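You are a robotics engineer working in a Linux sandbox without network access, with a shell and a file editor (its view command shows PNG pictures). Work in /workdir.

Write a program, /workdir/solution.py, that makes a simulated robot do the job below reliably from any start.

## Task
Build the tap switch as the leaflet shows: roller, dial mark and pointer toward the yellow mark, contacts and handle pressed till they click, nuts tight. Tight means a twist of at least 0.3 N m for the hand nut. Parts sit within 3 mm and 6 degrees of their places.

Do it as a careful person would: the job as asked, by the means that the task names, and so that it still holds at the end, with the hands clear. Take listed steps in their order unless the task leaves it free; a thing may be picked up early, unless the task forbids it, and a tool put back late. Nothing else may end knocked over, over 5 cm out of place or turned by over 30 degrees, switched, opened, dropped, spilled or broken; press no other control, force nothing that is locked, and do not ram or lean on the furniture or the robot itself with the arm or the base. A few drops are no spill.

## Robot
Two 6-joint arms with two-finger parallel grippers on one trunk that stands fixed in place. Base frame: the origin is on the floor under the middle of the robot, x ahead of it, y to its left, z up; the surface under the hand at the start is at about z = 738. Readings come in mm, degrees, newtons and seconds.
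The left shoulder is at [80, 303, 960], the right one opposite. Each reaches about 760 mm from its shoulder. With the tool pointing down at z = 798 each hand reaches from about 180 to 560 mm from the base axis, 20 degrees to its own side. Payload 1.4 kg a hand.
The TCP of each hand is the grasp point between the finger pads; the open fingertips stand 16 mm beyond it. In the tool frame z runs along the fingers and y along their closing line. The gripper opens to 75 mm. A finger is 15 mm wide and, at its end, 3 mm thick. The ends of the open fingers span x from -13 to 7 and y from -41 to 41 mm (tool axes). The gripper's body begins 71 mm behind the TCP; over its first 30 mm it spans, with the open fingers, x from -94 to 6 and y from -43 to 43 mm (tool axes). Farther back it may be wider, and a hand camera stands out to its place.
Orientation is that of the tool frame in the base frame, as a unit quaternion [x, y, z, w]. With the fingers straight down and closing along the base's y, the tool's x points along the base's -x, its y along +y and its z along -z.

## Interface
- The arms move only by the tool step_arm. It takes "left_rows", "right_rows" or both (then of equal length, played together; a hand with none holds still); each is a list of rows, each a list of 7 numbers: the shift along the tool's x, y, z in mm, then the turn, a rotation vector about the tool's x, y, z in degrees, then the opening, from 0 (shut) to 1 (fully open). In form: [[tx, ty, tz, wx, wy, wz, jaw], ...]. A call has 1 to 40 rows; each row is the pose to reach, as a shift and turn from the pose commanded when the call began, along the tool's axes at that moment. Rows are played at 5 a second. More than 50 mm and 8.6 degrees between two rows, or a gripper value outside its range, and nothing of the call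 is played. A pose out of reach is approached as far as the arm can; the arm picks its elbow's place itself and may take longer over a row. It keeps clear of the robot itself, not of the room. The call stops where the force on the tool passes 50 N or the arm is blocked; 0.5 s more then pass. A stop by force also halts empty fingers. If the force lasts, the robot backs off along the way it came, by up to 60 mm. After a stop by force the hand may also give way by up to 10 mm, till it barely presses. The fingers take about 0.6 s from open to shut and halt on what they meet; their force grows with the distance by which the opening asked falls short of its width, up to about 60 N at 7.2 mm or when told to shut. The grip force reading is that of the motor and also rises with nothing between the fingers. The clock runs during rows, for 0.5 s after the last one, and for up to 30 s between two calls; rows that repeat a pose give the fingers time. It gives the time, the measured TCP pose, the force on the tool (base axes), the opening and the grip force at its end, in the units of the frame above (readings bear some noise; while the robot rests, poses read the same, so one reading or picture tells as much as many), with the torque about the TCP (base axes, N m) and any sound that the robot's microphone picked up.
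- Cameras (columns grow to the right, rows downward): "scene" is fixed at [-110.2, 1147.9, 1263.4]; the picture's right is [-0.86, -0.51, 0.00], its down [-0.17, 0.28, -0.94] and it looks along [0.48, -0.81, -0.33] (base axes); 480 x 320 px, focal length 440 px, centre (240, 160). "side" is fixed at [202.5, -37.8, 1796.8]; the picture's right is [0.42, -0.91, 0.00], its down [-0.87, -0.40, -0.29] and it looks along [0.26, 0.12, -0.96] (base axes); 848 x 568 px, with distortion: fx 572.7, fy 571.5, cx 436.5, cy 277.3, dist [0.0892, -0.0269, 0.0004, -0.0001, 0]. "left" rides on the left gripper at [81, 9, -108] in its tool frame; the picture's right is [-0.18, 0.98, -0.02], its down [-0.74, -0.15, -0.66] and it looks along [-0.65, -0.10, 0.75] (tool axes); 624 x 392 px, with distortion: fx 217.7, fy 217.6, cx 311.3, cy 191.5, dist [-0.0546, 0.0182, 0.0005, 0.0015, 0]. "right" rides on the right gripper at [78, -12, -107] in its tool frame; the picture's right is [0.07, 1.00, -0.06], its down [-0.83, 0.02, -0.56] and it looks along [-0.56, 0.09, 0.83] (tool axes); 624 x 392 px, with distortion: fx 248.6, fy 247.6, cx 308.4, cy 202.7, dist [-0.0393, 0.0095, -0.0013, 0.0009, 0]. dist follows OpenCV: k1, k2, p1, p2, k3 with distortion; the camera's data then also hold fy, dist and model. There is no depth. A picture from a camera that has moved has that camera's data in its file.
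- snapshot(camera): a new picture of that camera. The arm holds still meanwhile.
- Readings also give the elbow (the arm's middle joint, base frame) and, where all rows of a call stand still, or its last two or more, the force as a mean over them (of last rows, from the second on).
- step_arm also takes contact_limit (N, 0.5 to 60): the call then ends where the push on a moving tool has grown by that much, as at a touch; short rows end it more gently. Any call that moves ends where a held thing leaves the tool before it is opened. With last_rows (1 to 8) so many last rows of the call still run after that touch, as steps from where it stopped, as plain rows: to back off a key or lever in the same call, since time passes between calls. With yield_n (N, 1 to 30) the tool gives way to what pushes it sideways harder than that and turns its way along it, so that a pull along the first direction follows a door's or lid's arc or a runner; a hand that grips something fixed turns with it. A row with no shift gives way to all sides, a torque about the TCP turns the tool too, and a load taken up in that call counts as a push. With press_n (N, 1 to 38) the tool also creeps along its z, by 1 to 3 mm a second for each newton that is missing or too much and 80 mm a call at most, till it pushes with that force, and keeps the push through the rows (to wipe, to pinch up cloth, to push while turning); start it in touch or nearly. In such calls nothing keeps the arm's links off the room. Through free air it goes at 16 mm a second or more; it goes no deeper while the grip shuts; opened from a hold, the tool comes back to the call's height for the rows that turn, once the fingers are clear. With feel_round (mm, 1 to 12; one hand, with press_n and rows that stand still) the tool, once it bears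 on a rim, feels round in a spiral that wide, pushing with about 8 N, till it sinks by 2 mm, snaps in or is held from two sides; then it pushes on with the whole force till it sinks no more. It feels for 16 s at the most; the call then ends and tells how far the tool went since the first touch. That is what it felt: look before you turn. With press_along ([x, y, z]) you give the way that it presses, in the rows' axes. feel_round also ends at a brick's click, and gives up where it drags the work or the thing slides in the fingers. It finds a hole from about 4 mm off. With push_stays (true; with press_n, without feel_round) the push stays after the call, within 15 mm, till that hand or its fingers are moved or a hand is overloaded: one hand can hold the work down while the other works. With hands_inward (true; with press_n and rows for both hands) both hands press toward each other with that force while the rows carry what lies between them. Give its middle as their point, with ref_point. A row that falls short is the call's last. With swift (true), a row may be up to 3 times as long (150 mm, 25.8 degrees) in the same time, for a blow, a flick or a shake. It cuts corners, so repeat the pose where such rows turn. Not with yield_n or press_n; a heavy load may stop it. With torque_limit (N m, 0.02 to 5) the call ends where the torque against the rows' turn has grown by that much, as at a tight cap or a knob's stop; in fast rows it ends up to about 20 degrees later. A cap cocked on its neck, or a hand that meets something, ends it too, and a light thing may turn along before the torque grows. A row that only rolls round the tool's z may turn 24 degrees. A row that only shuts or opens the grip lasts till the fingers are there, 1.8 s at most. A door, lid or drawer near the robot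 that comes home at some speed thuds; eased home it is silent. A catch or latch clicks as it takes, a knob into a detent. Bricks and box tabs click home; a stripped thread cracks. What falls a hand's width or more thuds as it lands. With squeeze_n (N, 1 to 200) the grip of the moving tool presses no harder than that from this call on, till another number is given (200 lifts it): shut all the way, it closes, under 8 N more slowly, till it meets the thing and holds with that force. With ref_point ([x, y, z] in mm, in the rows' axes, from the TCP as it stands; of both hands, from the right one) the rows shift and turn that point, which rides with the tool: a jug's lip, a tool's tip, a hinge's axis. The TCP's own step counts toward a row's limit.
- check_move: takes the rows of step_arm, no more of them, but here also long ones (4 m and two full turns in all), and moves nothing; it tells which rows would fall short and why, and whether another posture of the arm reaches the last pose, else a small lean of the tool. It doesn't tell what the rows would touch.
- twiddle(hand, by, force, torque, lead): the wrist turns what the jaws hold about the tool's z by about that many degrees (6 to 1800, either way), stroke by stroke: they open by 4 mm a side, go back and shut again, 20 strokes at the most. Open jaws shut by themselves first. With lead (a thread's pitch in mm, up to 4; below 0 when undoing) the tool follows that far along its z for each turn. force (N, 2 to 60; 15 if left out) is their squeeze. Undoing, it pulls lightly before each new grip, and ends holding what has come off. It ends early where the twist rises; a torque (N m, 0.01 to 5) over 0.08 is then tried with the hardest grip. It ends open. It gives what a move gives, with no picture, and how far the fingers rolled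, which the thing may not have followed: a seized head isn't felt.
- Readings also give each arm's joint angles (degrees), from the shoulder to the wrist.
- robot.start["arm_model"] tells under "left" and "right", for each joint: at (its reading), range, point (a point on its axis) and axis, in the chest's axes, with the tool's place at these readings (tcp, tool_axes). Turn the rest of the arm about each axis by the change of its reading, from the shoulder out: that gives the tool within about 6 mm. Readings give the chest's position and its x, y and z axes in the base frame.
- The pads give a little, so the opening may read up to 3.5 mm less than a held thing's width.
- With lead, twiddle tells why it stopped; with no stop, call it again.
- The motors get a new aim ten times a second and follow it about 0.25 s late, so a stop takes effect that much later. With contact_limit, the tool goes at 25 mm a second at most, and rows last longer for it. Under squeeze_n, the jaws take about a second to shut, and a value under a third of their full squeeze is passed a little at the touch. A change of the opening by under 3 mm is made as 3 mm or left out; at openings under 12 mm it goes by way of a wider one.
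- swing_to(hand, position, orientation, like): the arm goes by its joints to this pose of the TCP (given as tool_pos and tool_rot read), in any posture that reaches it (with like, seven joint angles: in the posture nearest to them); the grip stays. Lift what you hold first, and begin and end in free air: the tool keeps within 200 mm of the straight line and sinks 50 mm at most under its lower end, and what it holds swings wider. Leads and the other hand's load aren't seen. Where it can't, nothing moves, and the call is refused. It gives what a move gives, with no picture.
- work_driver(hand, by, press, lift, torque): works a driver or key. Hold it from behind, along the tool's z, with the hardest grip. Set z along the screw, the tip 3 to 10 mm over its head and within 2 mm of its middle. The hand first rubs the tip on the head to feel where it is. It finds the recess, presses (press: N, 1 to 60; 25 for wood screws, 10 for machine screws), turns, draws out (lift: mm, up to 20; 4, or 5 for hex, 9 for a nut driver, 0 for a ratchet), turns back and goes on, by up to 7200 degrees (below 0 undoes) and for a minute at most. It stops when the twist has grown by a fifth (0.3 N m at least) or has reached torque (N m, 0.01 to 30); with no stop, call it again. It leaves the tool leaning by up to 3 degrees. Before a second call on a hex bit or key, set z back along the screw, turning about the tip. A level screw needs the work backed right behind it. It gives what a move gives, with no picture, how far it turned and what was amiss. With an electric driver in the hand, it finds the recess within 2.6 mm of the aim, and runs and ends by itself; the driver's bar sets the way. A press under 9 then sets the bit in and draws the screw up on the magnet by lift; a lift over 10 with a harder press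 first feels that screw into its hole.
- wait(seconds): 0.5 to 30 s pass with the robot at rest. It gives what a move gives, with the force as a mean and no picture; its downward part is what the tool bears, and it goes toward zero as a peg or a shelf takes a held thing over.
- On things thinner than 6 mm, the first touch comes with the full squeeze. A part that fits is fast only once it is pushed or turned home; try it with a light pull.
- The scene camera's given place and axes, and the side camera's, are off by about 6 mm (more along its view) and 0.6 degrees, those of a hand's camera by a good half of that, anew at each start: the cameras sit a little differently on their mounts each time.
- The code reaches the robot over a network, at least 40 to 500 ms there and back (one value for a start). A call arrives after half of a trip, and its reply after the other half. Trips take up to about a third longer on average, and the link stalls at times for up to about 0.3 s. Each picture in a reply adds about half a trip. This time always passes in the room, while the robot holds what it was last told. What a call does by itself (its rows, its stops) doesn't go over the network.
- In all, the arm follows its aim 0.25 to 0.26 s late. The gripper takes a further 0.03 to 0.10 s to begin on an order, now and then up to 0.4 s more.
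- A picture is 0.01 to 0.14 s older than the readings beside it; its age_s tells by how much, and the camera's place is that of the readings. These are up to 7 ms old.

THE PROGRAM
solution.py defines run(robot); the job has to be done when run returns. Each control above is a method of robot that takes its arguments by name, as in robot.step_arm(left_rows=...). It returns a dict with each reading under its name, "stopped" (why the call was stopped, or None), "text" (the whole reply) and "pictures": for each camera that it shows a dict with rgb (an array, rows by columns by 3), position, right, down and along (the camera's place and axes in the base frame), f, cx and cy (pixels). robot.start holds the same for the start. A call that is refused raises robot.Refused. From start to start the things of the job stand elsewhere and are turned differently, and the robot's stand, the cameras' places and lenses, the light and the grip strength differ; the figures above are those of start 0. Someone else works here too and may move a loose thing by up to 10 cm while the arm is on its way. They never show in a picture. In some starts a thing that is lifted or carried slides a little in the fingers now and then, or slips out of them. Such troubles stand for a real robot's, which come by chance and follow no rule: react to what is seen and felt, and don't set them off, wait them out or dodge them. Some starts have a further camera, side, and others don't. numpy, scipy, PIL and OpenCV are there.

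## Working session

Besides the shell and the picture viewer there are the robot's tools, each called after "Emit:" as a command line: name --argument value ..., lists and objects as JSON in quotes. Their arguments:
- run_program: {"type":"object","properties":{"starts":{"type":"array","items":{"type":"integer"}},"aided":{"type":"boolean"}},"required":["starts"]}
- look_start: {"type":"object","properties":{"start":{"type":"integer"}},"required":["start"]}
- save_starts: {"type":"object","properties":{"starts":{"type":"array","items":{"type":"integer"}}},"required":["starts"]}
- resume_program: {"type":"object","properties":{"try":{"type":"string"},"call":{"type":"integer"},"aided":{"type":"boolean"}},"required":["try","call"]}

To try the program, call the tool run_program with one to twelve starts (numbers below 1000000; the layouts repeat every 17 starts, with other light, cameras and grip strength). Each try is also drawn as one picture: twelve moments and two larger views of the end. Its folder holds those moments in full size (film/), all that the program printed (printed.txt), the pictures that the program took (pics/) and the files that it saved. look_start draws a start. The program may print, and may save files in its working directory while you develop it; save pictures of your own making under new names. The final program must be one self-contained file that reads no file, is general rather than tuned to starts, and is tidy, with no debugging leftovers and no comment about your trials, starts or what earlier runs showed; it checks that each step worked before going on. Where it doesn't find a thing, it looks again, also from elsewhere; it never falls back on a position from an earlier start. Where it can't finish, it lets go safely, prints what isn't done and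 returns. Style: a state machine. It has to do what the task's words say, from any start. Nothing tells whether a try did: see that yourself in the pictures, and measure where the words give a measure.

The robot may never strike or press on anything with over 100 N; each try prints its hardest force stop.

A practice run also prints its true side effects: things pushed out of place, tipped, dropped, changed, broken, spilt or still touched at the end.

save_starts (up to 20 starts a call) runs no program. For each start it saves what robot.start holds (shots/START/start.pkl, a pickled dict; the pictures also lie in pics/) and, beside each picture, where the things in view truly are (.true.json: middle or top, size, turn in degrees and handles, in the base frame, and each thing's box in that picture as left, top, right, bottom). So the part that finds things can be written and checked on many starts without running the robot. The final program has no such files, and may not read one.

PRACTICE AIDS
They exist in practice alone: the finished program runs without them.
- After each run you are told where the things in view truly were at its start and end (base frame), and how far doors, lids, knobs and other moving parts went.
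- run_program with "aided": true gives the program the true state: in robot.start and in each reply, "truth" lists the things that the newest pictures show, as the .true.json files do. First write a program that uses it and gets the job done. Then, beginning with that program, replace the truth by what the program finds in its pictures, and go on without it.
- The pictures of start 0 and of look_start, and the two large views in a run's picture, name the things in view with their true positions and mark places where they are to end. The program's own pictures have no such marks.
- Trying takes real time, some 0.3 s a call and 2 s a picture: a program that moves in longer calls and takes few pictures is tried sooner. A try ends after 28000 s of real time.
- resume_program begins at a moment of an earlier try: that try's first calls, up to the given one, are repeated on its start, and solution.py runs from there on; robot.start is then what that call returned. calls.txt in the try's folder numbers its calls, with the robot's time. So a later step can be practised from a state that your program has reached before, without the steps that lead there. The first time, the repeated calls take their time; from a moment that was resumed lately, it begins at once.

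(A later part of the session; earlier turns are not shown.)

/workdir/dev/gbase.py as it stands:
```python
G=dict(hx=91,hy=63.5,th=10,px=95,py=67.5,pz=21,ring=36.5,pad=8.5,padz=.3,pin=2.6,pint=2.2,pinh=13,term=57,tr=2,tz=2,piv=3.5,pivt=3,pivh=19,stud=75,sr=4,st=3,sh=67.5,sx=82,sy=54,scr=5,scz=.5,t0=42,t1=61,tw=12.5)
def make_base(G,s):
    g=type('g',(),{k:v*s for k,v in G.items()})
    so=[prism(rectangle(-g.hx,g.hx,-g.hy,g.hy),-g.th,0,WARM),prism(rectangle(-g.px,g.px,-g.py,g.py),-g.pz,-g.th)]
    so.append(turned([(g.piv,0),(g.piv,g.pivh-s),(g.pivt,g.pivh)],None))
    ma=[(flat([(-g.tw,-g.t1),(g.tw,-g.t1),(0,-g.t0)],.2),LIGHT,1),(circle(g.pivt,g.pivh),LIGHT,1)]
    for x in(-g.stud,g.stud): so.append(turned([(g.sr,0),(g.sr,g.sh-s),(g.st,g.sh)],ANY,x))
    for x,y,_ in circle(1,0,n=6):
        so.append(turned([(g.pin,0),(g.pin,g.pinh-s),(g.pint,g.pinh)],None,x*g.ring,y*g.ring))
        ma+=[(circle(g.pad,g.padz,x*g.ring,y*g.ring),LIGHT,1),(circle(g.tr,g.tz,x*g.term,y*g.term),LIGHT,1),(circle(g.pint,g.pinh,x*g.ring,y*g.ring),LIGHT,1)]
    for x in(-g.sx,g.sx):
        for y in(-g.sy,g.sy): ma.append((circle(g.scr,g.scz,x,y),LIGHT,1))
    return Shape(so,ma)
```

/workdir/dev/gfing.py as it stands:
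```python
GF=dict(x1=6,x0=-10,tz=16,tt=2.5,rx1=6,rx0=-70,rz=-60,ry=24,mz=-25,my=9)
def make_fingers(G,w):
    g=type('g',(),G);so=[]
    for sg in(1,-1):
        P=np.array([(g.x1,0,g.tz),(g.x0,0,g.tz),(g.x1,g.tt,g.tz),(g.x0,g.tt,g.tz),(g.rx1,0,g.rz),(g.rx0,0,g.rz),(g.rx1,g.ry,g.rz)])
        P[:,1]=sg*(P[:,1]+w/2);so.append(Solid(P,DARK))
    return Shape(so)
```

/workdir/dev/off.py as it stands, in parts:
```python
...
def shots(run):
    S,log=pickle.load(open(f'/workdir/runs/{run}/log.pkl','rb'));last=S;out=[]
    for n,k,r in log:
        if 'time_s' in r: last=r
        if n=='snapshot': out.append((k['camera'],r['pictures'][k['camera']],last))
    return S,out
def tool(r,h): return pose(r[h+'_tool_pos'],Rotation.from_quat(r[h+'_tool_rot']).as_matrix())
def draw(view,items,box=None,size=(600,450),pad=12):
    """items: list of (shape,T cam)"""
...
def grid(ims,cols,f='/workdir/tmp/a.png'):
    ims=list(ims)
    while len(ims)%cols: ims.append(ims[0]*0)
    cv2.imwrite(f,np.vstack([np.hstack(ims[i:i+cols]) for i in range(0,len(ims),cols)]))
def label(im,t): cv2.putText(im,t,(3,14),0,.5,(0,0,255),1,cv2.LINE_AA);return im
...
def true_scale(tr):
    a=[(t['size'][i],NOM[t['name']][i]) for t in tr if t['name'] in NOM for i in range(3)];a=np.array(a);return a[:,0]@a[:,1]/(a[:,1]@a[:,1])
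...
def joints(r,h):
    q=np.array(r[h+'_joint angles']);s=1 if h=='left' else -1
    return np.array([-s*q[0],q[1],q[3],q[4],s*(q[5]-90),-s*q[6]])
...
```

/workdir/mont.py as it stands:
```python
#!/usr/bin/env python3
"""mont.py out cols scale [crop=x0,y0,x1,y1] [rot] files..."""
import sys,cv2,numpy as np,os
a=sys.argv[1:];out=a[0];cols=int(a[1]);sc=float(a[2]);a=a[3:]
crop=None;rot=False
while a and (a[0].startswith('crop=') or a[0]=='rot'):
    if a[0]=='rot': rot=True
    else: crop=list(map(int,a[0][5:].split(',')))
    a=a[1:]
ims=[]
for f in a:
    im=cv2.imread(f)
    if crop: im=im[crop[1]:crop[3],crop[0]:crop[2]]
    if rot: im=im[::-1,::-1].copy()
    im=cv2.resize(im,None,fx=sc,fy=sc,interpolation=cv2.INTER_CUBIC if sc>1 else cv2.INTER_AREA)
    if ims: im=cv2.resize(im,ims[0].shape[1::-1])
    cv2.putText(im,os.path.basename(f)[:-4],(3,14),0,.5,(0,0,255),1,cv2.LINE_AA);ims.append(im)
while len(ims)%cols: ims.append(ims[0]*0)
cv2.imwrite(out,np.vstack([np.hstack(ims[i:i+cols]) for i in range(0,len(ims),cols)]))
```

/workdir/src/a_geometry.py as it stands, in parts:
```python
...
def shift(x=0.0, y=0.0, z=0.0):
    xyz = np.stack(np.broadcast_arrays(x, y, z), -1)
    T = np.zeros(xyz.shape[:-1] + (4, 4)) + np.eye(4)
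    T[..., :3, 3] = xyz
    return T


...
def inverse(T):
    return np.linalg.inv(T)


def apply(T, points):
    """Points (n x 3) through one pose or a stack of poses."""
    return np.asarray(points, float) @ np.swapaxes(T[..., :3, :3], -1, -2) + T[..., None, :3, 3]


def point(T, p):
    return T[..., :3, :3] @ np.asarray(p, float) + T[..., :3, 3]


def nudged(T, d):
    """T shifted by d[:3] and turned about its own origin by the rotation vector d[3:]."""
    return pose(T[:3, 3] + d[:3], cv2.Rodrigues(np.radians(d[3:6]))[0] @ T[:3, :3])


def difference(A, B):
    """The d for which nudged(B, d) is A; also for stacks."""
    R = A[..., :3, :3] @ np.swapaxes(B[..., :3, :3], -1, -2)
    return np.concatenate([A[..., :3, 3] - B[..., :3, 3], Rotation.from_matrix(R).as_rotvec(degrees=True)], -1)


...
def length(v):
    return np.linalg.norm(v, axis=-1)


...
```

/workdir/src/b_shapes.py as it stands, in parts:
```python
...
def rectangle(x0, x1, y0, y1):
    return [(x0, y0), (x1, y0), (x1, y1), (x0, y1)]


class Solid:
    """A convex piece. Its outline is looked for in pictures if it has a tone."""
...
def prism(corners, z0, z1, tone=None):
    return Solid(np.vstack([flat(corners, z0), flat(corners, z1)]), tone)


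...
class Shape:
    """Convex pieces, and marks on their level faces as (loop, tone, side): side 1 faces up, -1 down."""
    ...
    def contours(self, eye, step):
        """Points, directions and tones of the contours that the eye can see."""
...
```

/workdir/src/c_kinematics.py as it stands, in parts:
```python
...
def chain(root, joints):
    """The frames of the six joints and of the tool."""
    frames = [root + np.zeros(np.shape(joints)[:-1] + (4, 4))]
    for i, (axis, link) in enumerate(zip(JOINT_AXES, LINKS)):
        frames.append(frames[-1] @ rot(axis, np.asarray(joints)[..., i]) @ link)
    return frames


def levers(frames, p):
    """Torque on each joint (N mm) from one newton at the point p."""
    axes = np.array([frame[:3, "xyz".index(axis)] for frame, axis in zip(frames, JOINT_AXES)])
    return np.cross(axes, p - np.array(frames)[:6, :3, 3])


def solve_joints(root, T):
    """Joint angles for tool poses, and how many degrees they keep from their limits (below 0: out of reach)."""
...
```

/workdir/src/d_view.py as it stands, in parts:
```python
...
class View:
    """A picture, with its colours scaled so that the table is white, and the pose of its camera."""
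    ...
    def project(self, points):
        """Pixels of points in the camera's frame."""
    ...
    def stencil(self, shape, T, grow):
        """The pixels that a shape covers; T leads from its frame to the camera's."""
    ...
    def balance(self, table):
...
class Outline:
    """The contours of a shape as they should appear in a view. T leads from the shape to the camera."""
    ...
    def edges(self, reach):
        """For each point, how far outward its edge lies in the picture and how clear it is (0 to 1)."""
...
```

```bash
cd /workdir && sed -i "1s/.*/G={'hx': 91.0, 'hy': 63.3, 'th': 7.5, 'px': 95.0, 'py': 67.5, 'pz': 21.0, 'ring': 36.45, 'pad': 8.3, 'padz': 0.3, 'pin': 2.6, 'pint': 1.7, 'pinh': 13.25, 'term': 56.45, 'tr': 1.4, 'tz': 0.67, 'piv': 3.5, 'pivt': 2.9, 'pivh': 20.0, 'stud': 75.0, 'sr': 4.0, 'st': 3.6, 'sh': 65.3, 'sx': 81.0, 'sy': 53.6, 'scr': 4.1, 'scz': 1.35, 't0': 42.1, 't1': 61.15, 'tw': 12.8}/" dev/gbase.py && cat > tmp/k4.py <<'EOF'
exec(open('/workdir/dev/off.py').read());exec(open('/workdir/dev/gbase.py').read());exec(open('/workdir/dev/gfing.py').read())
B=pickle.load(open('tmp/baseposes.pkl','rb'));out={}
for run in ['007_start0','007_start4','007_start11','007_start14']:
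    S,sh=shots(run);s=true_scale(S['truth']);base=make_base(G,s);out[run]=[S['truth']]
    for k in B:
        if k[0]!=run: continue
        h,p,r=sh[k[1]];v=View(p);T,sc,s=B[k]
        v.free=1-v.stencil(make_fingers(GF,r[h+'_width']),inverse(v.pose)@tool(r,h),6);v.balance(738)
        f=fit(base,[(v,lambda d:T@nudged(np.eye(4),d),())],[20,20,20,5,5,5],reaches=(5,3,2,1.5));T=T@nudged(np.eye(4),f.values)
        prev=[x for x in sh[:k[1]] if x[0]==h][-1][2]
        out[run].append(dict(h=h,T=T,score=f.score,share=f.share,info=f.information,q=joints(r,h),qprev=joints(prev,h),cam=v.pose,F=r[h+'_wrist_force'],M=r[h+'_ft_torque']))
pickle.dump(out,open('tmp/cal.pkl','wb'))
EOF
time python tmp/k4.py
cat > tmp/k5.py <<'EOF'
exec(open('/workdir/dev/off.py').read())
from scipy.optimize import least_squares
D=pickle.load(open('tmp/cal.pkl','rb'))
ROOT={h:shift(60,300 if h=='left' else -300,960) for h in HANDS}
def grav(h,q):
    fr=chain(ROOT[h],q);g=np.array([0,0,-9.81]);t=np.zeros(6)
    for n,m,p in ((2,1.3,point(fr[2],(-130,0,0))),(3,1.0,point(fr[3],(-120,0,-5))),(4,.45,point(fr[4],(-10,0,0))),(6,1.2,point(fr[6],(-40,0,-105)))):
        t[:n]+=(levers(fr,p)@g*m)[:n]/1000
    return t
for run in D:
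    tr=[t for t in D[run][0] if 'base' in t['name']][0];B0=shift(*tr['centre'][:2],tr['foot_top_z'][0]+26*true_scale(D[run][0]))@rot('z',tr['yaw'])
    for h in HANDS:
        O=[o for o in D[run][1:] if o['h']==h and o['score']>.7 and length(o['T'][:3,3])<400]
        X=np.mean([inverse(chain(ROOT[h],o['q'])[-1])@o['cam'] for o in O],0);X[:3,:3]=Rotation.from_matrix(X[:3,:3]).as_matrix()
        Q=solve_joints(ROOT[h],np.array([o['cam'] for o in O])@inverse(X))[0];TG=np.array([grav(h,q) for q in Q]);SG=np.sign([o['q']-o['qprev'] for o in O])
        TT=np.array([o['T'] for o in O]);L=np.array([np.linalg.cholesky(np.linalg.inv(np.linalg.inv(o['info'])+np.diag([.1]*3+[.03]*3)**2)).T for o in O])
        def res(x,m,raw=False):
            q=Q+x[12:18]+m[0]*x[18:24]*TG+m[1]*x[24:30]*SG+m[2]*x[30:36]*np.tanh(TG/.05)
            Bw=chain(ROOT[h],q)[-1]@nudged(X,x[6:12])@TT
            e=difference(inverse(nudged(B0,x[:6]))@Bw,np.eye(4))
            if raw: return e
            return np.r_[np.einsum('nij,nj->ni',L,e).ravel(),x/np.r_[.4,.4,2,.01,.01,.3,[4]*3,[.5]*3,[2]*6,[2]*6,[1]*12]]
        print(run,h,len(O))
        for m in ((0,0,0),(1,0,0),(1,1,0),(1,0,1),(1,1,1)):
            r=least_squares(res,np.zeros(36),args=(m,),loss='soft_l1',f_scale=2);x=r.x
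            print('  ',m,'cost %.0f'%r.cost,res(x,m,True).std(0))
        print('     base',x[:6],'cam',x[6:12]);print('     off',x[12:18],'sag',x[18:24]);print('     dir',x[24:30],'gsign',x[30:36])
EOF
time python tmp/k5.py
```

```text
007_start0 left 36
   (0, 0, 0) cost 723 [0.71 0.64 0.65 0.25 0.25 0.14]
   (1, 0, 0) cost 653 [0.67 0.53 0.51 0.27 0.25 0.14]
   (1, 1, 0) cost 612 [0.6  0.52 0.6  0.27 0.25 0.12]
   (1, 0, 1) cost 606 [0.6  0.49 0.63 0.27 0.23 0.13]
   (1, 1, 1) cost 574 [0.52 0.51 0.66 0.27 0.24 0.12]
     base [15.   -2.36  0.17 -0.3   0.06  0.43] cam [ 2.22  1.85 -5.73  0.04 -0.47  0.05]
     off [ 0.42  0.47  0.17 -3.34 -0.85  1.88] sag [ 0.   -0.04 -0.09  0.06 -1.27 -0.01]
     dir [-0.04  0.06  0.03 -0.02 -0.03 -0.04] gsign [0.   0.12 0.04 0.04 0.14 0.18]
007_start0 right 36
   (0, 0, 0) cost 902 [1.07 0.73 0.6  0.24 0.16 0.13]
   (1, 0, 0) cost 888 [1.02 0.71 0.59 0.24 0.16 0.13]
   (1, 1, 0) cost 856 [1.03 0.66 0.56 0.25 0.17 0.11]
   (1, 0, 1) cost 852 [0.98 0.62 0.62 0.25 0.17 0.12]
   (1, 1, 1) cost 815 [0.97 0.56 0.57 0.26 0.18 0.11]
     base [ 2.73 12.18 -8.48  0.04  0.7   1.58] cam [ 5.09 -0.64 -8.47  0.07  0.4   0.01]
     off [ 1.29  1.68 -0.86 -3.13  0.42 -0.01] sag [ 0.   -0.05  0.09  0.05 -0.24 -0.09]
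     dir [-0.04 -0.    0.02  0.02 -0.06 -0.02] gsign [ 0.    0.4  -0.21  0.09  0.1  -0.07]
007_start4 left 36
   (0, 0, 0) cost 616 [0.71 0.67 0.54 0.46 0.25 0.12]
   (1, 0, 0) cost 583 [0.69 0.59 0.5  0.44 0.24 0.12]
   (1, 1, 0) cost 550 [0.67 0.55 0.51 0.44 0.25 0.11]
   (1, 0, 1) cost 573 [0.67 0.56 0.5  0.44 0.24 0.12]
   (1, 1, 1) cost 540 [0.64 0.51 0.51 0.44 0.24 0.11]
     base [18.81 -0.72 -1.86 -0.01  0.01  0.7 ] cam [ 2.95  0.35 -0.34  0.12 -0.37 -0.11]
     off [ 0.26  0.38  0.47 -4.13  0.45 -1.91] sag [-0.   -0.04 -0.11  0.06 -0.71  0.06]
     dir [-0.07  0.    0.01  0.01 -0.03  0.  ] gsign [0.   0.09 0.12 0.03 0.06 0.14]
007_start4 right 35
   (0, 0, 0) cost 1081 [1.14 0.95 0.57 0.2  0.17 0.16]
   (1, 0, 0) cost 997 [1.13 0.93 0.55 0.22 0.16 0.15]
   (1, 1, 0) cost 891 [0.99 0.92 0.52 0.23 0.16 0.14]
   (1, 0, 1) cost 960 [1.07 0.9  0.6  0.23 0.16 0.16]
   (1, 1, 1) cost 864 [0.94 0.89 0.54 0.24 0.15 0.14]
     base [ -2.3   -3.04 -11.12   0.03   0.56  -0.97] cam [-0.65 -0.65 -0.23  0.64 -0.12 -0.07]
     off [-0.7   2.33 -2.03  2.01 -1.58 -1.61] sag [ 0.   -0.07  0.38 -0.07  0.47  0.02]
     dir [ 0.04 -0.05 -0.03  0.02 -0.12  0.04] gsign [-0.    0.52 -0.46  0.11 -0.15 -0.09]
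007_start11 left 36
   (0, 0, 0) cost 1141 [1.93 1.01 0.73 0.37 0.25 0.17]
   (1, 0, 0) cost 1066 [1.84 0.87 0.92 0.36 0.22 0.13]
   (1, 1, 0) cost 993 [1.92 0.76 0.87 0.35 0.21 0.12]
   (1, 0, 1) cost 1048 [1.91 0.82 0.85 0.36 0.21 0.12]
   (1, 1, 1) cost 986 [1.94 0.75 0.84 0.35 0.21 0.12]
     base [  3.07 -25.71  -7.47  -0.02   0.02  -2.87] cam [ 1.84 -0.14  0.16 -0.26  0.23 -0.13]
     off [-2.34  1.23 -1.73 -4.9  -1.32 -2.69] sag [ 0.   -0.02  0.22  0.12  0.59  0.05]
     dir [ 0.02 -0.03 -0.01  0.04 -0.09  0.02] gsign [ 0.    0.3  -0.41  0.37  0.05  0.07]
007_start11 right 36
   (0, 0, 0) cost 656 [0.81 0.68 0.73 0.25 0.17 0.11]
   (1, 0, 0) cost 600 [0.71 0.63 0.64 0.26 0.16 0.11]
   (1, 1, 0) cost 535 [0.72 0.56 0.64 0.26 0.17 0.1 ]
   (1, 0, 1) cost 497 [0.58 0.57 0.63 0.27 0.16 0.11]
   (1, 1, 1) cost 461 [0.59 0.5  0.62 0.27 0.17 0.1 ]
     base [ 6.83  0.77 -0.85  0.05  0.01 -0.72] cam [ 2.79  2.22 -1.14  0.02  0.14 -0.04]
     off [-0.63  0.51  0.07 -0.98  0.56  0.55] sag [-0.   -0.03 -0.08  0.24 -0.59  0.01]
     dir [-0.05  0.02  0.01 -0.02 -0.03 -0.01] gsign [-0.    0.13  0.02  0.05  0.15 -0.1 ]
007_start14 left 36
   (0, 0, 0) cost 920 [0.87 0.75 0.49 0.37 0.29 0.14]
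   (1, 0, 0) cost 824 [0.77 0.64 0.5  0.36 0.3  0.13]
   (1, 1, 0) cost 773 [0.79 0.55 0.51 0.36 0.29 0.16]
   (1, 0, 1) cost 754 [0.71 0.58 0.51 0.39 0.29 0.12]
   (1, 1, 1) cost 719 [0.73 0.51 0.5  0.38 0.28 0.13]
     base [-1.13  0.48 -2.3  -0.16  0.01  1.23] cam [ 1.26 -5.7   2.36  0.16 -0.08  0.25]
     off [ 0.77  1.63 -0.49  2.03  0.65  1.27] sag [ 0.   -0.06 -0.06  0.31 -0.83 -0.05]
     dir [-0.04 -0.04  0.    0.02 -0.06 -0.04] gsign [ 0.    0.38 -0.12  0.15  0.14 -0.2 ]
007_start14 right 36
   (0, 0, 0) cost 907 [0.99 0.88 0.79 0.28 0.29 0.13]
   (1, 0, 0) cost 795 [0.86 0.8  0.84 0.26 0.26 0.12]
   (1, 1, 0) cost 745 [0.84 0.78 0.87 0.26 0.27 0.12]
   (1, 0, 1) cost 734 [0.81 0.76 0.87 0.26 0.27 0.12]
   (1, 1, 1) cost 692 [0.81 0.73 0.85 0.26 0.27 0.12]
     base [-5.99 -1.   -2.55  0.14  0.02  0.21] cam [ 0.01 -1.95  3.48 -0.05 -0.04 -0.09]
     off [ 0.76  0.96 -0.23  1.55 -2.56 -3.19] sag [-0.   -0.06  0.02  0.1  -0.5  -0.02]
     dir [-0.04 -0.03 -0.02 -0.03 -0.04 -0.01] gsign [-0.    0.24 -0.06  0.11  0.06 -0.36]
real	0m7.375s
user	0m7.486s
sys	0m0.092s

real	0m8.901s
user	0m9.049s
sys	0m0.032s
```

```bash
cd /workdir && cat > tmp/f1.py <<'EOF'
exec(open('/workdir/dev/off.py').read());exec(open('/workdir/dev/gfing.py').read())
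ims=[]
for run,idx in (('007_start14',(0,4,9)),('007_start4',(1,41,50))):
    S,sh=shots(run)
    for i in idx:
        h,p,r=sh[i];v=View(p);v.rgb=255*(v.rgb/255)**.6
        ims.append(label(draw(v,[(make_fingers(GF,r[h+'_width']),inverse(v.pose)@tool(r,h))],size=(640,520),box=(150,125,490,392)),f"{h} {r[h+'_width']}"))
grid(ims,3)
EOF
python tmp/f1.py; cd runs/005_start0/pics;  /workdir/mont.py /workdir/tmp/b.png 3 1 rot 003_right.png 005_right.png 009_right.png 011_right.png 013_right.png 015_right.png
```

```text
(no output)
```

View /workdir/tmp/a.png

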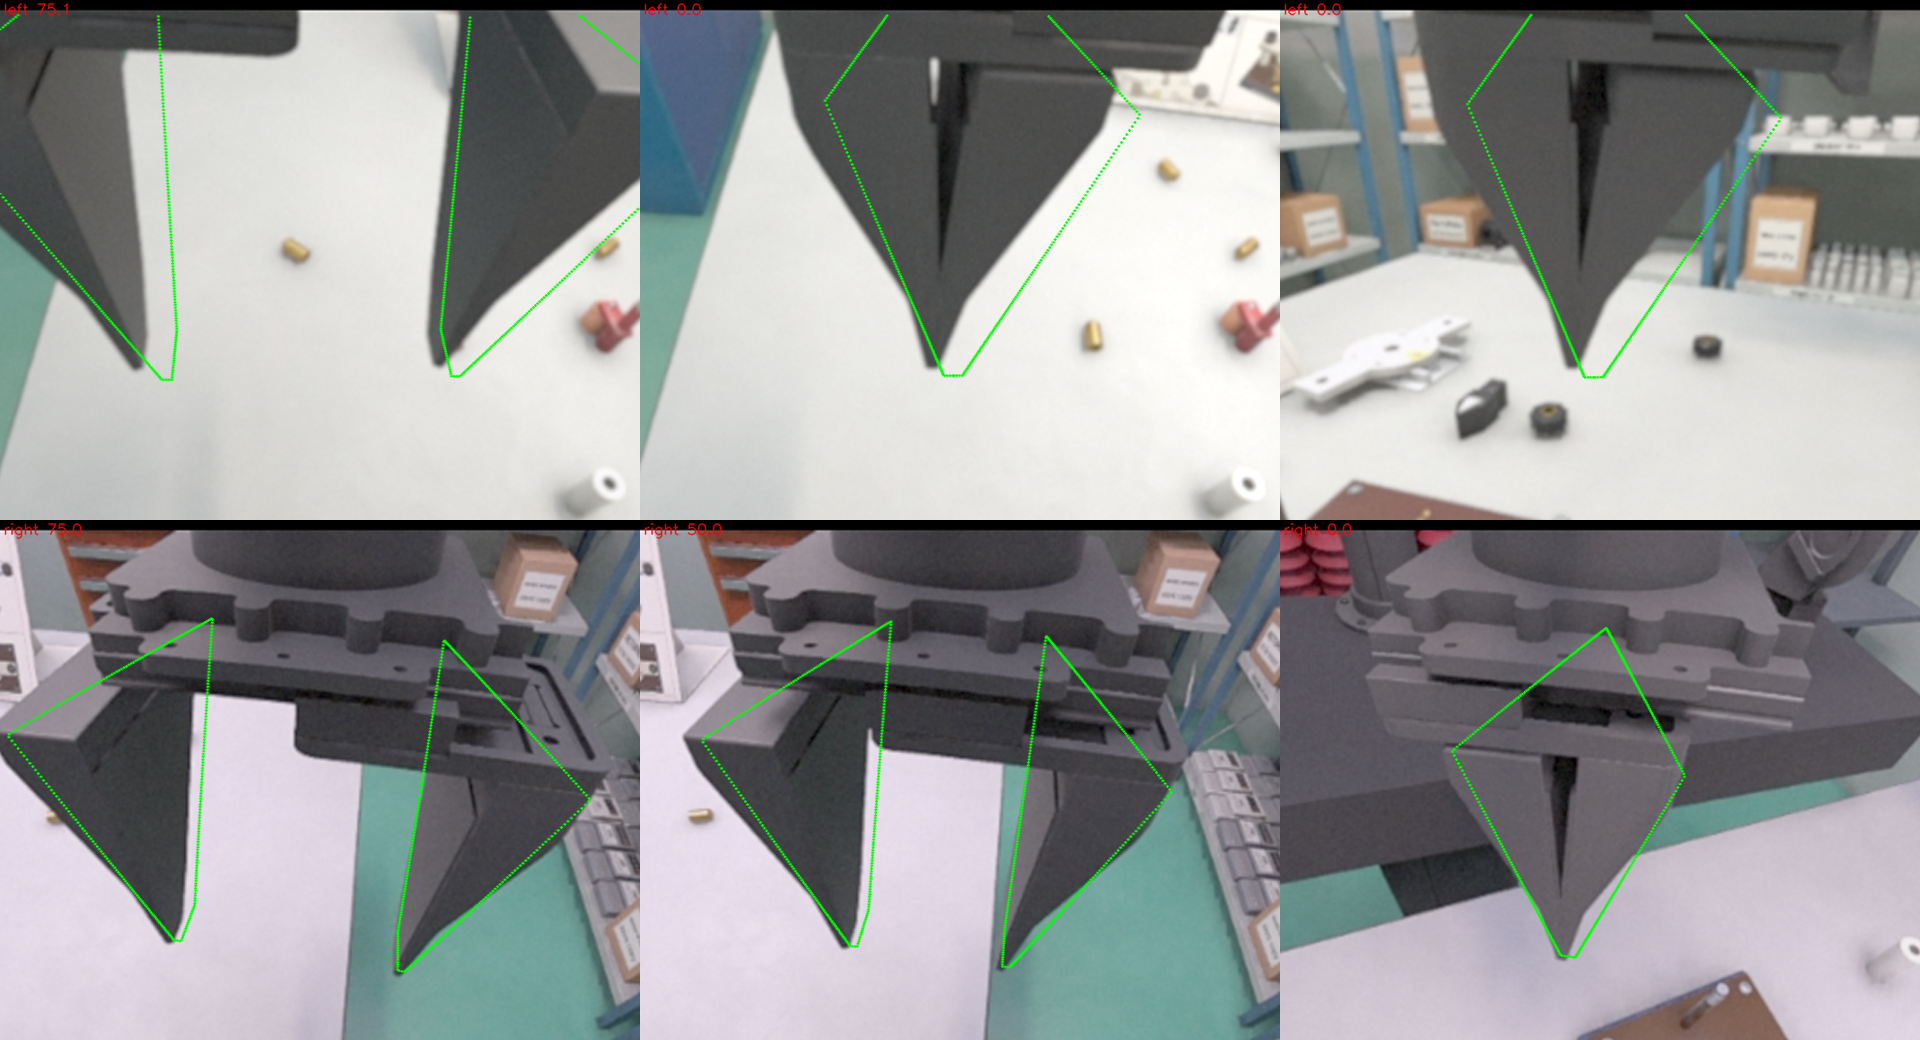

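View /workdir/tmp/b.png

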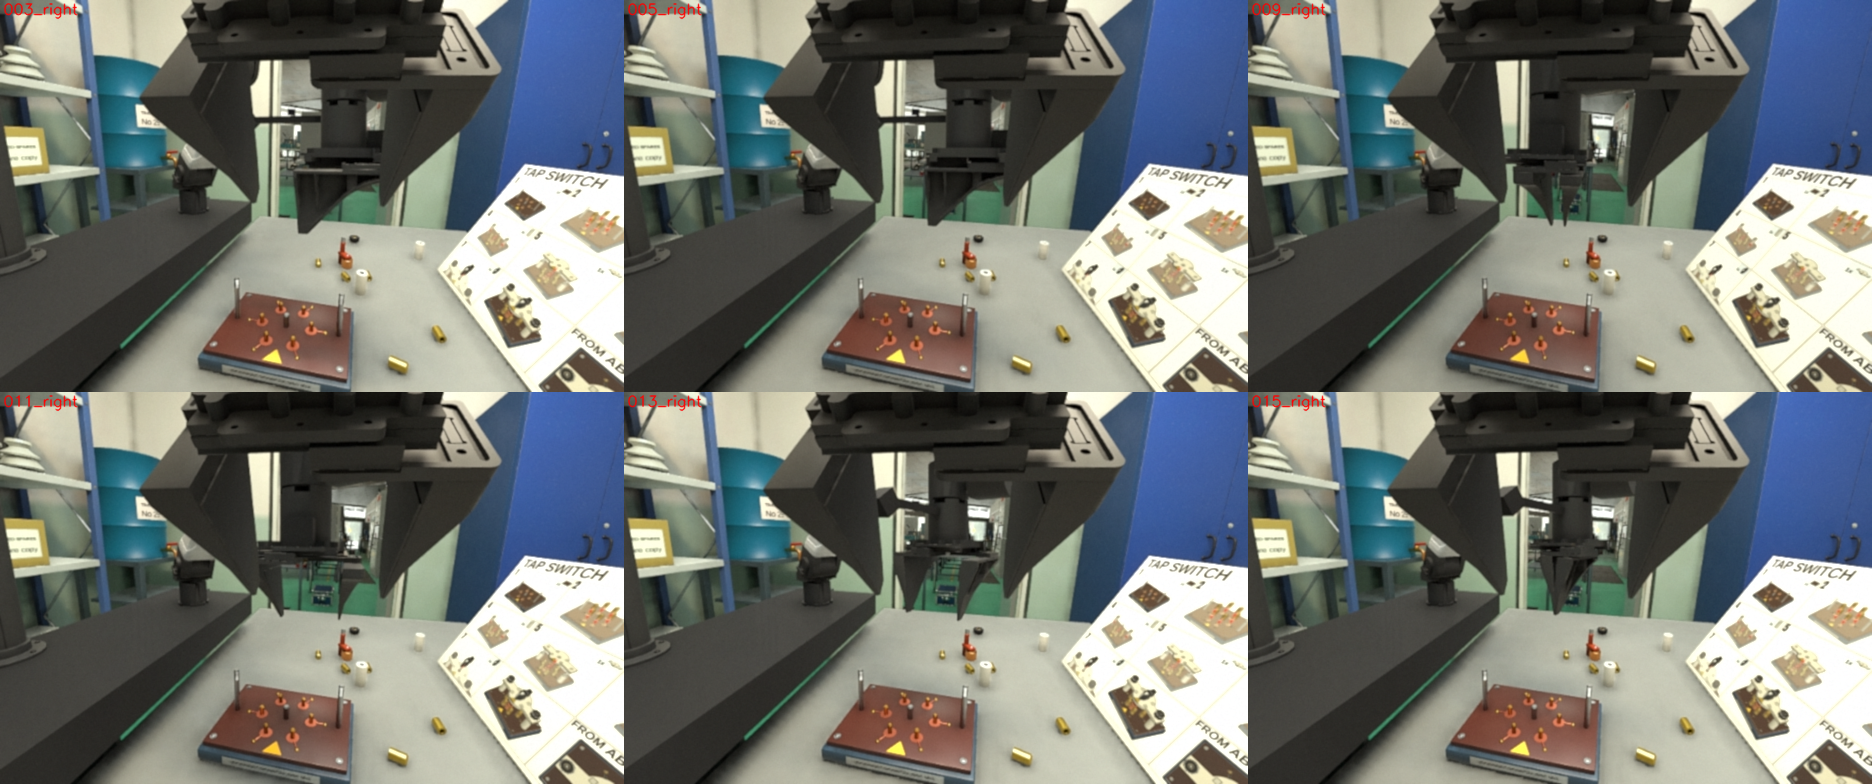

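```bash
cd /workdir && cat >> dev/off.py <<'EOF'
def refine2(make,G,names,groups,reaches=(3,2,2,1.5),sig=3.0,swell_sig=.1):
    """groups: dict(sights=[(view,placed,key,screens)],spread,values)"""
    from scipy.spatial import cKDTree
    G0=dict(G);n=len(names);sw=np.zeros(5)
    for reach in reaches:
        P0=np.diag(1/np.r_[[sig]*n,[swell_sig]*5]**2);H=P0.copy();g=-P0@np.r_[[G[k]-G0[k] for k in names],sw];cache={};sc=[];back=[]
        for gr in groups:
            x=gr['values'];m=len(x);Hp=np.diag(1/np.array(gr['spread'])**2.);gp=-Hp@x;B=np.zeros((n+5,m));s1=[]
            for view,placed,s,screens in gr['sights']:
                if s not in cache: cache[s]=[make(G,s)]+[make({**G,k:G[k]+.1},s) for k in names]
                sh=cache[s];T=placed(x);ol=Outline(view,sh[0],T,screens)
                if len(ol.points)<10: continue
                off,cl=ol.edges(reach);off=off-sw[ol.tones];w=cl/(1+(off/(.55*reach))**2)**2;s1.append(np.mean(cl*(abs(off)<1)))
                cols=[];eye=inverse(T)[:3,3]
                for s2 in sh:
                    P,Tn,to=s2.contours(eye,.3)
                    d,i=cKDTree(np.c_[P,Tn*1.5,to*9]).query(np.c_[ol.points,ol.tangents*1.5,ol.tones*9])
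                    cols.append(np.where(d<.3,((view.project(apply(T,P[i]))-ol.pixels)*ol.normals).sum(1),np.nan))
                Ag=np.nan_to_num((np.array(cols[1:])-cols[0]).T/.1);Ag=np.c_[Ag,np.eye(5)[ol.tones]]
                Ap=np.array([((view.project(apply(placed(x+d*.01),ol.points))-ol.pixels)*ol.normals).sum(1)/.01 for d in np.eye(m)]).T
                Hp+=Ap.T@(Ap*w[:,None]);B+=Ag.T@(Ap*w[:,None]);gp+=Ap.T@(w*off);H+=Ag.T@(Ag*w[:,None]);g+=Ag.T@(w*off)
            Hi=np.linalg.inv(Hp);H-=B@Hi@B.T;g-=B@Hi@gp;back.append((Hi,B,gp));sc+=s1;gr['score']=np.mean(s1) if s1 else 0
        d=np.linalg.solve(H,g);sw+=d[n:]
        for gr,(Hi,B,gp) in zip(groups,back): gr['values']=gr['values']+Hi@(gp-B.T@d)
        for k,x in zip(names,d): G[k]+=x
        print(reach,'score %.3f'%np.mean(sc),'swell',sw,'step',abs(d[:n]).max().round(2),flush=True)
    print({k:round(float(v),2) for k,v in G.items()})
    print('sd',{k:round(float(v),2) for k,v in zip(names,np.sqrt(np.diag(np.linalg.inv(H))))})
EOF
cat > dev/gfing.py <<'EOF'
GF=dict(x1=6,x0=-6,tz=16,tz0=16,tt=1.5,z1=-5,t1=5,xa=6,z2=-54,t2=23,xb=6,rx0=-62,gap=2)
def make_fingers(G,w):
    g=type('g',(),G);so=[]
    for sg in(1,-1):
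        back=(g.rx0,g.gap,-58);low=(g.x0,0,g.tz0)
        for P in([(g.x1,0,g.tz),low,(g.x1,g.tt,g.tz),(g.xa,g.t1,g.z1),(g.xb,g.gap,g.z2),back],[(g.xa,1,g.z1),(g.xa,g.t1,g.z1),(g.xb,g.t2,g.z2),(g.xb,g.gap,g.z2),(-30,6,-58)]):
            P=np.array(P,float);P[:,1]=sg*(P[:,1]+w/2);so.append(Solid(P,DARK))
    so.append(prism(rectangle(-94,9,-w/2-32,w/2+32),-100,-52))
    return Shape(so)
EOF
cat > tmp/f2.py <<'EOF'
exec(open('/workdir/dev/off.py').read());exec(open('/workdir/dev/gfing.py').read())
groups=[]
def add(items):
    sights=[]
    X=inverse(tool(items[0][2],items[0][0]))@View(items[0][1]).pose
    placed=lambda d:inverse(nudged(X,d))
    for h,p,r in items:
        v=View(p);v.balance(738);v.rgb=v.rgb.astype(np.float32);sights.append((v,placed,round(r[h+'_width']*2)/2,()))
    sp=[3.5,3.5,3.5,.35,.35,.35];v,_,w,_=sights[0]
    f=fit(make_fingers(GF,w),[(v,placed,())],sp,slide=20,reaches=(6,4,3));v.slopes=None
    groups.append(dict(sights=sights,spread=sp,values=f.values))
for run in ['007_start0','007_start4','007_start11','007_start14']:
    S,sh=shots(run)
    for h in HANDS: add([x for x in sh if x[0]==h][:4])
for f in sorted(glob.glob('shots/*/start.pkl')):
    S=pickle.load(open(f,'rb'))
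    for h in HANDS: add([(h,S['pictures'][h],S)])
refine2(make_fingers,GF,list(GF),groups,reaches=(4,3,3,2,2,1.5),sig=5)
V=np.array([g['values'] for g in groups]);print(V[:8],V.mean(0),V.std(0),np.array([g['score'] for g in groups]))
grid([draw(v,[(make_fingers(GF,w),pl(g['values']))],size=(600,400)) for g in groups[2:7:2] for v,pl,w,_ in g['sights'][::3]],3)
EOF
time python tmp/f2.py
```

```text
4 score 0.732 swell [0.   0.01 0.   0.   0.  ] step 7.4
3 score 0.937 swell [0.   0.02 0.   0.   0.  ] step 1.64
3 score 0.945 swell [ 0.   -0.01  0.    0.    0.  ] step 0.69
2 score 0.943 swell [ 0.   -0.06  0.    0.    0.  ] step 0.39
2 score 0.937 swell [ 0.   -0.08  0.    0.    0.  ] step 0.16
1.5 score 0.935 swell [ 0.   -0.11  0.    0.    0.  ] step 0.14
{'x1': 5.78, 'x0': -6.82, 'tz': 14.45, 'tz0': 14.43, 'tt': 2.74, 'z1': -14.14, 't1': 6.76, 'xa': 7.23, 'z2': -54.57, 't2': 22.43, 'xb': 8.41, 'rx0': -64.94, 'gap': 1.42}
sd {'x1': 0.39, 'x0': 0.41, 'tz': 0.41, 'tz0': 0.42, 'tt': 0.06, 'z1': 0.42, 't1': 0.07, 'xa': 0.39, 'z2': 3.94, 't2': 1.56, 'xb': 0.4, 'rx0': 0.85, 'gap': 0.16}
[[-0.5   0.67 -2.35 -0.21 -0.13 -0.32]
 [ 3.17  0.45 -7.03  0.27  0.41  0.43]
 [ 0.02 -0.28  2.83 -0.15  0.15 -0.26]
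 [-2.19  0.37 -0.48  0.85 -0.15  0.18]
 [-0.55 -0.19  0.3  -0.49  0.48 -0.2 ]
 [ 0.05  1.16  0.77 -0.01  0.32 -0.02]
 [-0.77 -6.62  3.47 -0.08  0.21 -0.07]
 [-3.25 -1.1   3.26  0.48 -0.16  0.1 ]] [ 0.   -0.69  0.07 -0.01  0.    0.02] [2.92 2.38 3.38 0.25 0.2  0.12] [0.9  0.87 0.89 0.89 0.86 0.84 0.82 0.86 0.98 0.99 0.96 0.98 0.89 0.97 0.96 0.97 0.97 0.96 0.97 0.97 0.94 0.98 0.89 0.95 0.97 0.99 0.94 0.97 0.99 0.97 0.96 0.94 0.97 0.97 0.95 0.91 0.91 0.99 0.98
 0.99 0.97 0.97 0.93 0.96 0.98 0.97 0.95 0.95 0.96 0.97 0.95 0.99 0.97 0.99 0.97 0.94 0.98 0.96 0.95 0.95 0.97 0.96 0.98 0.99 0.98 0.99 0.95 0.98 0.97 0.97 0.98 0.98 0.96 0.98 0.94 0.97 0.95 0.94
 0.95 0.99 0.97 0.99]
real	0m26.502s
user	0m26.110s
sys	0m0.579s
```

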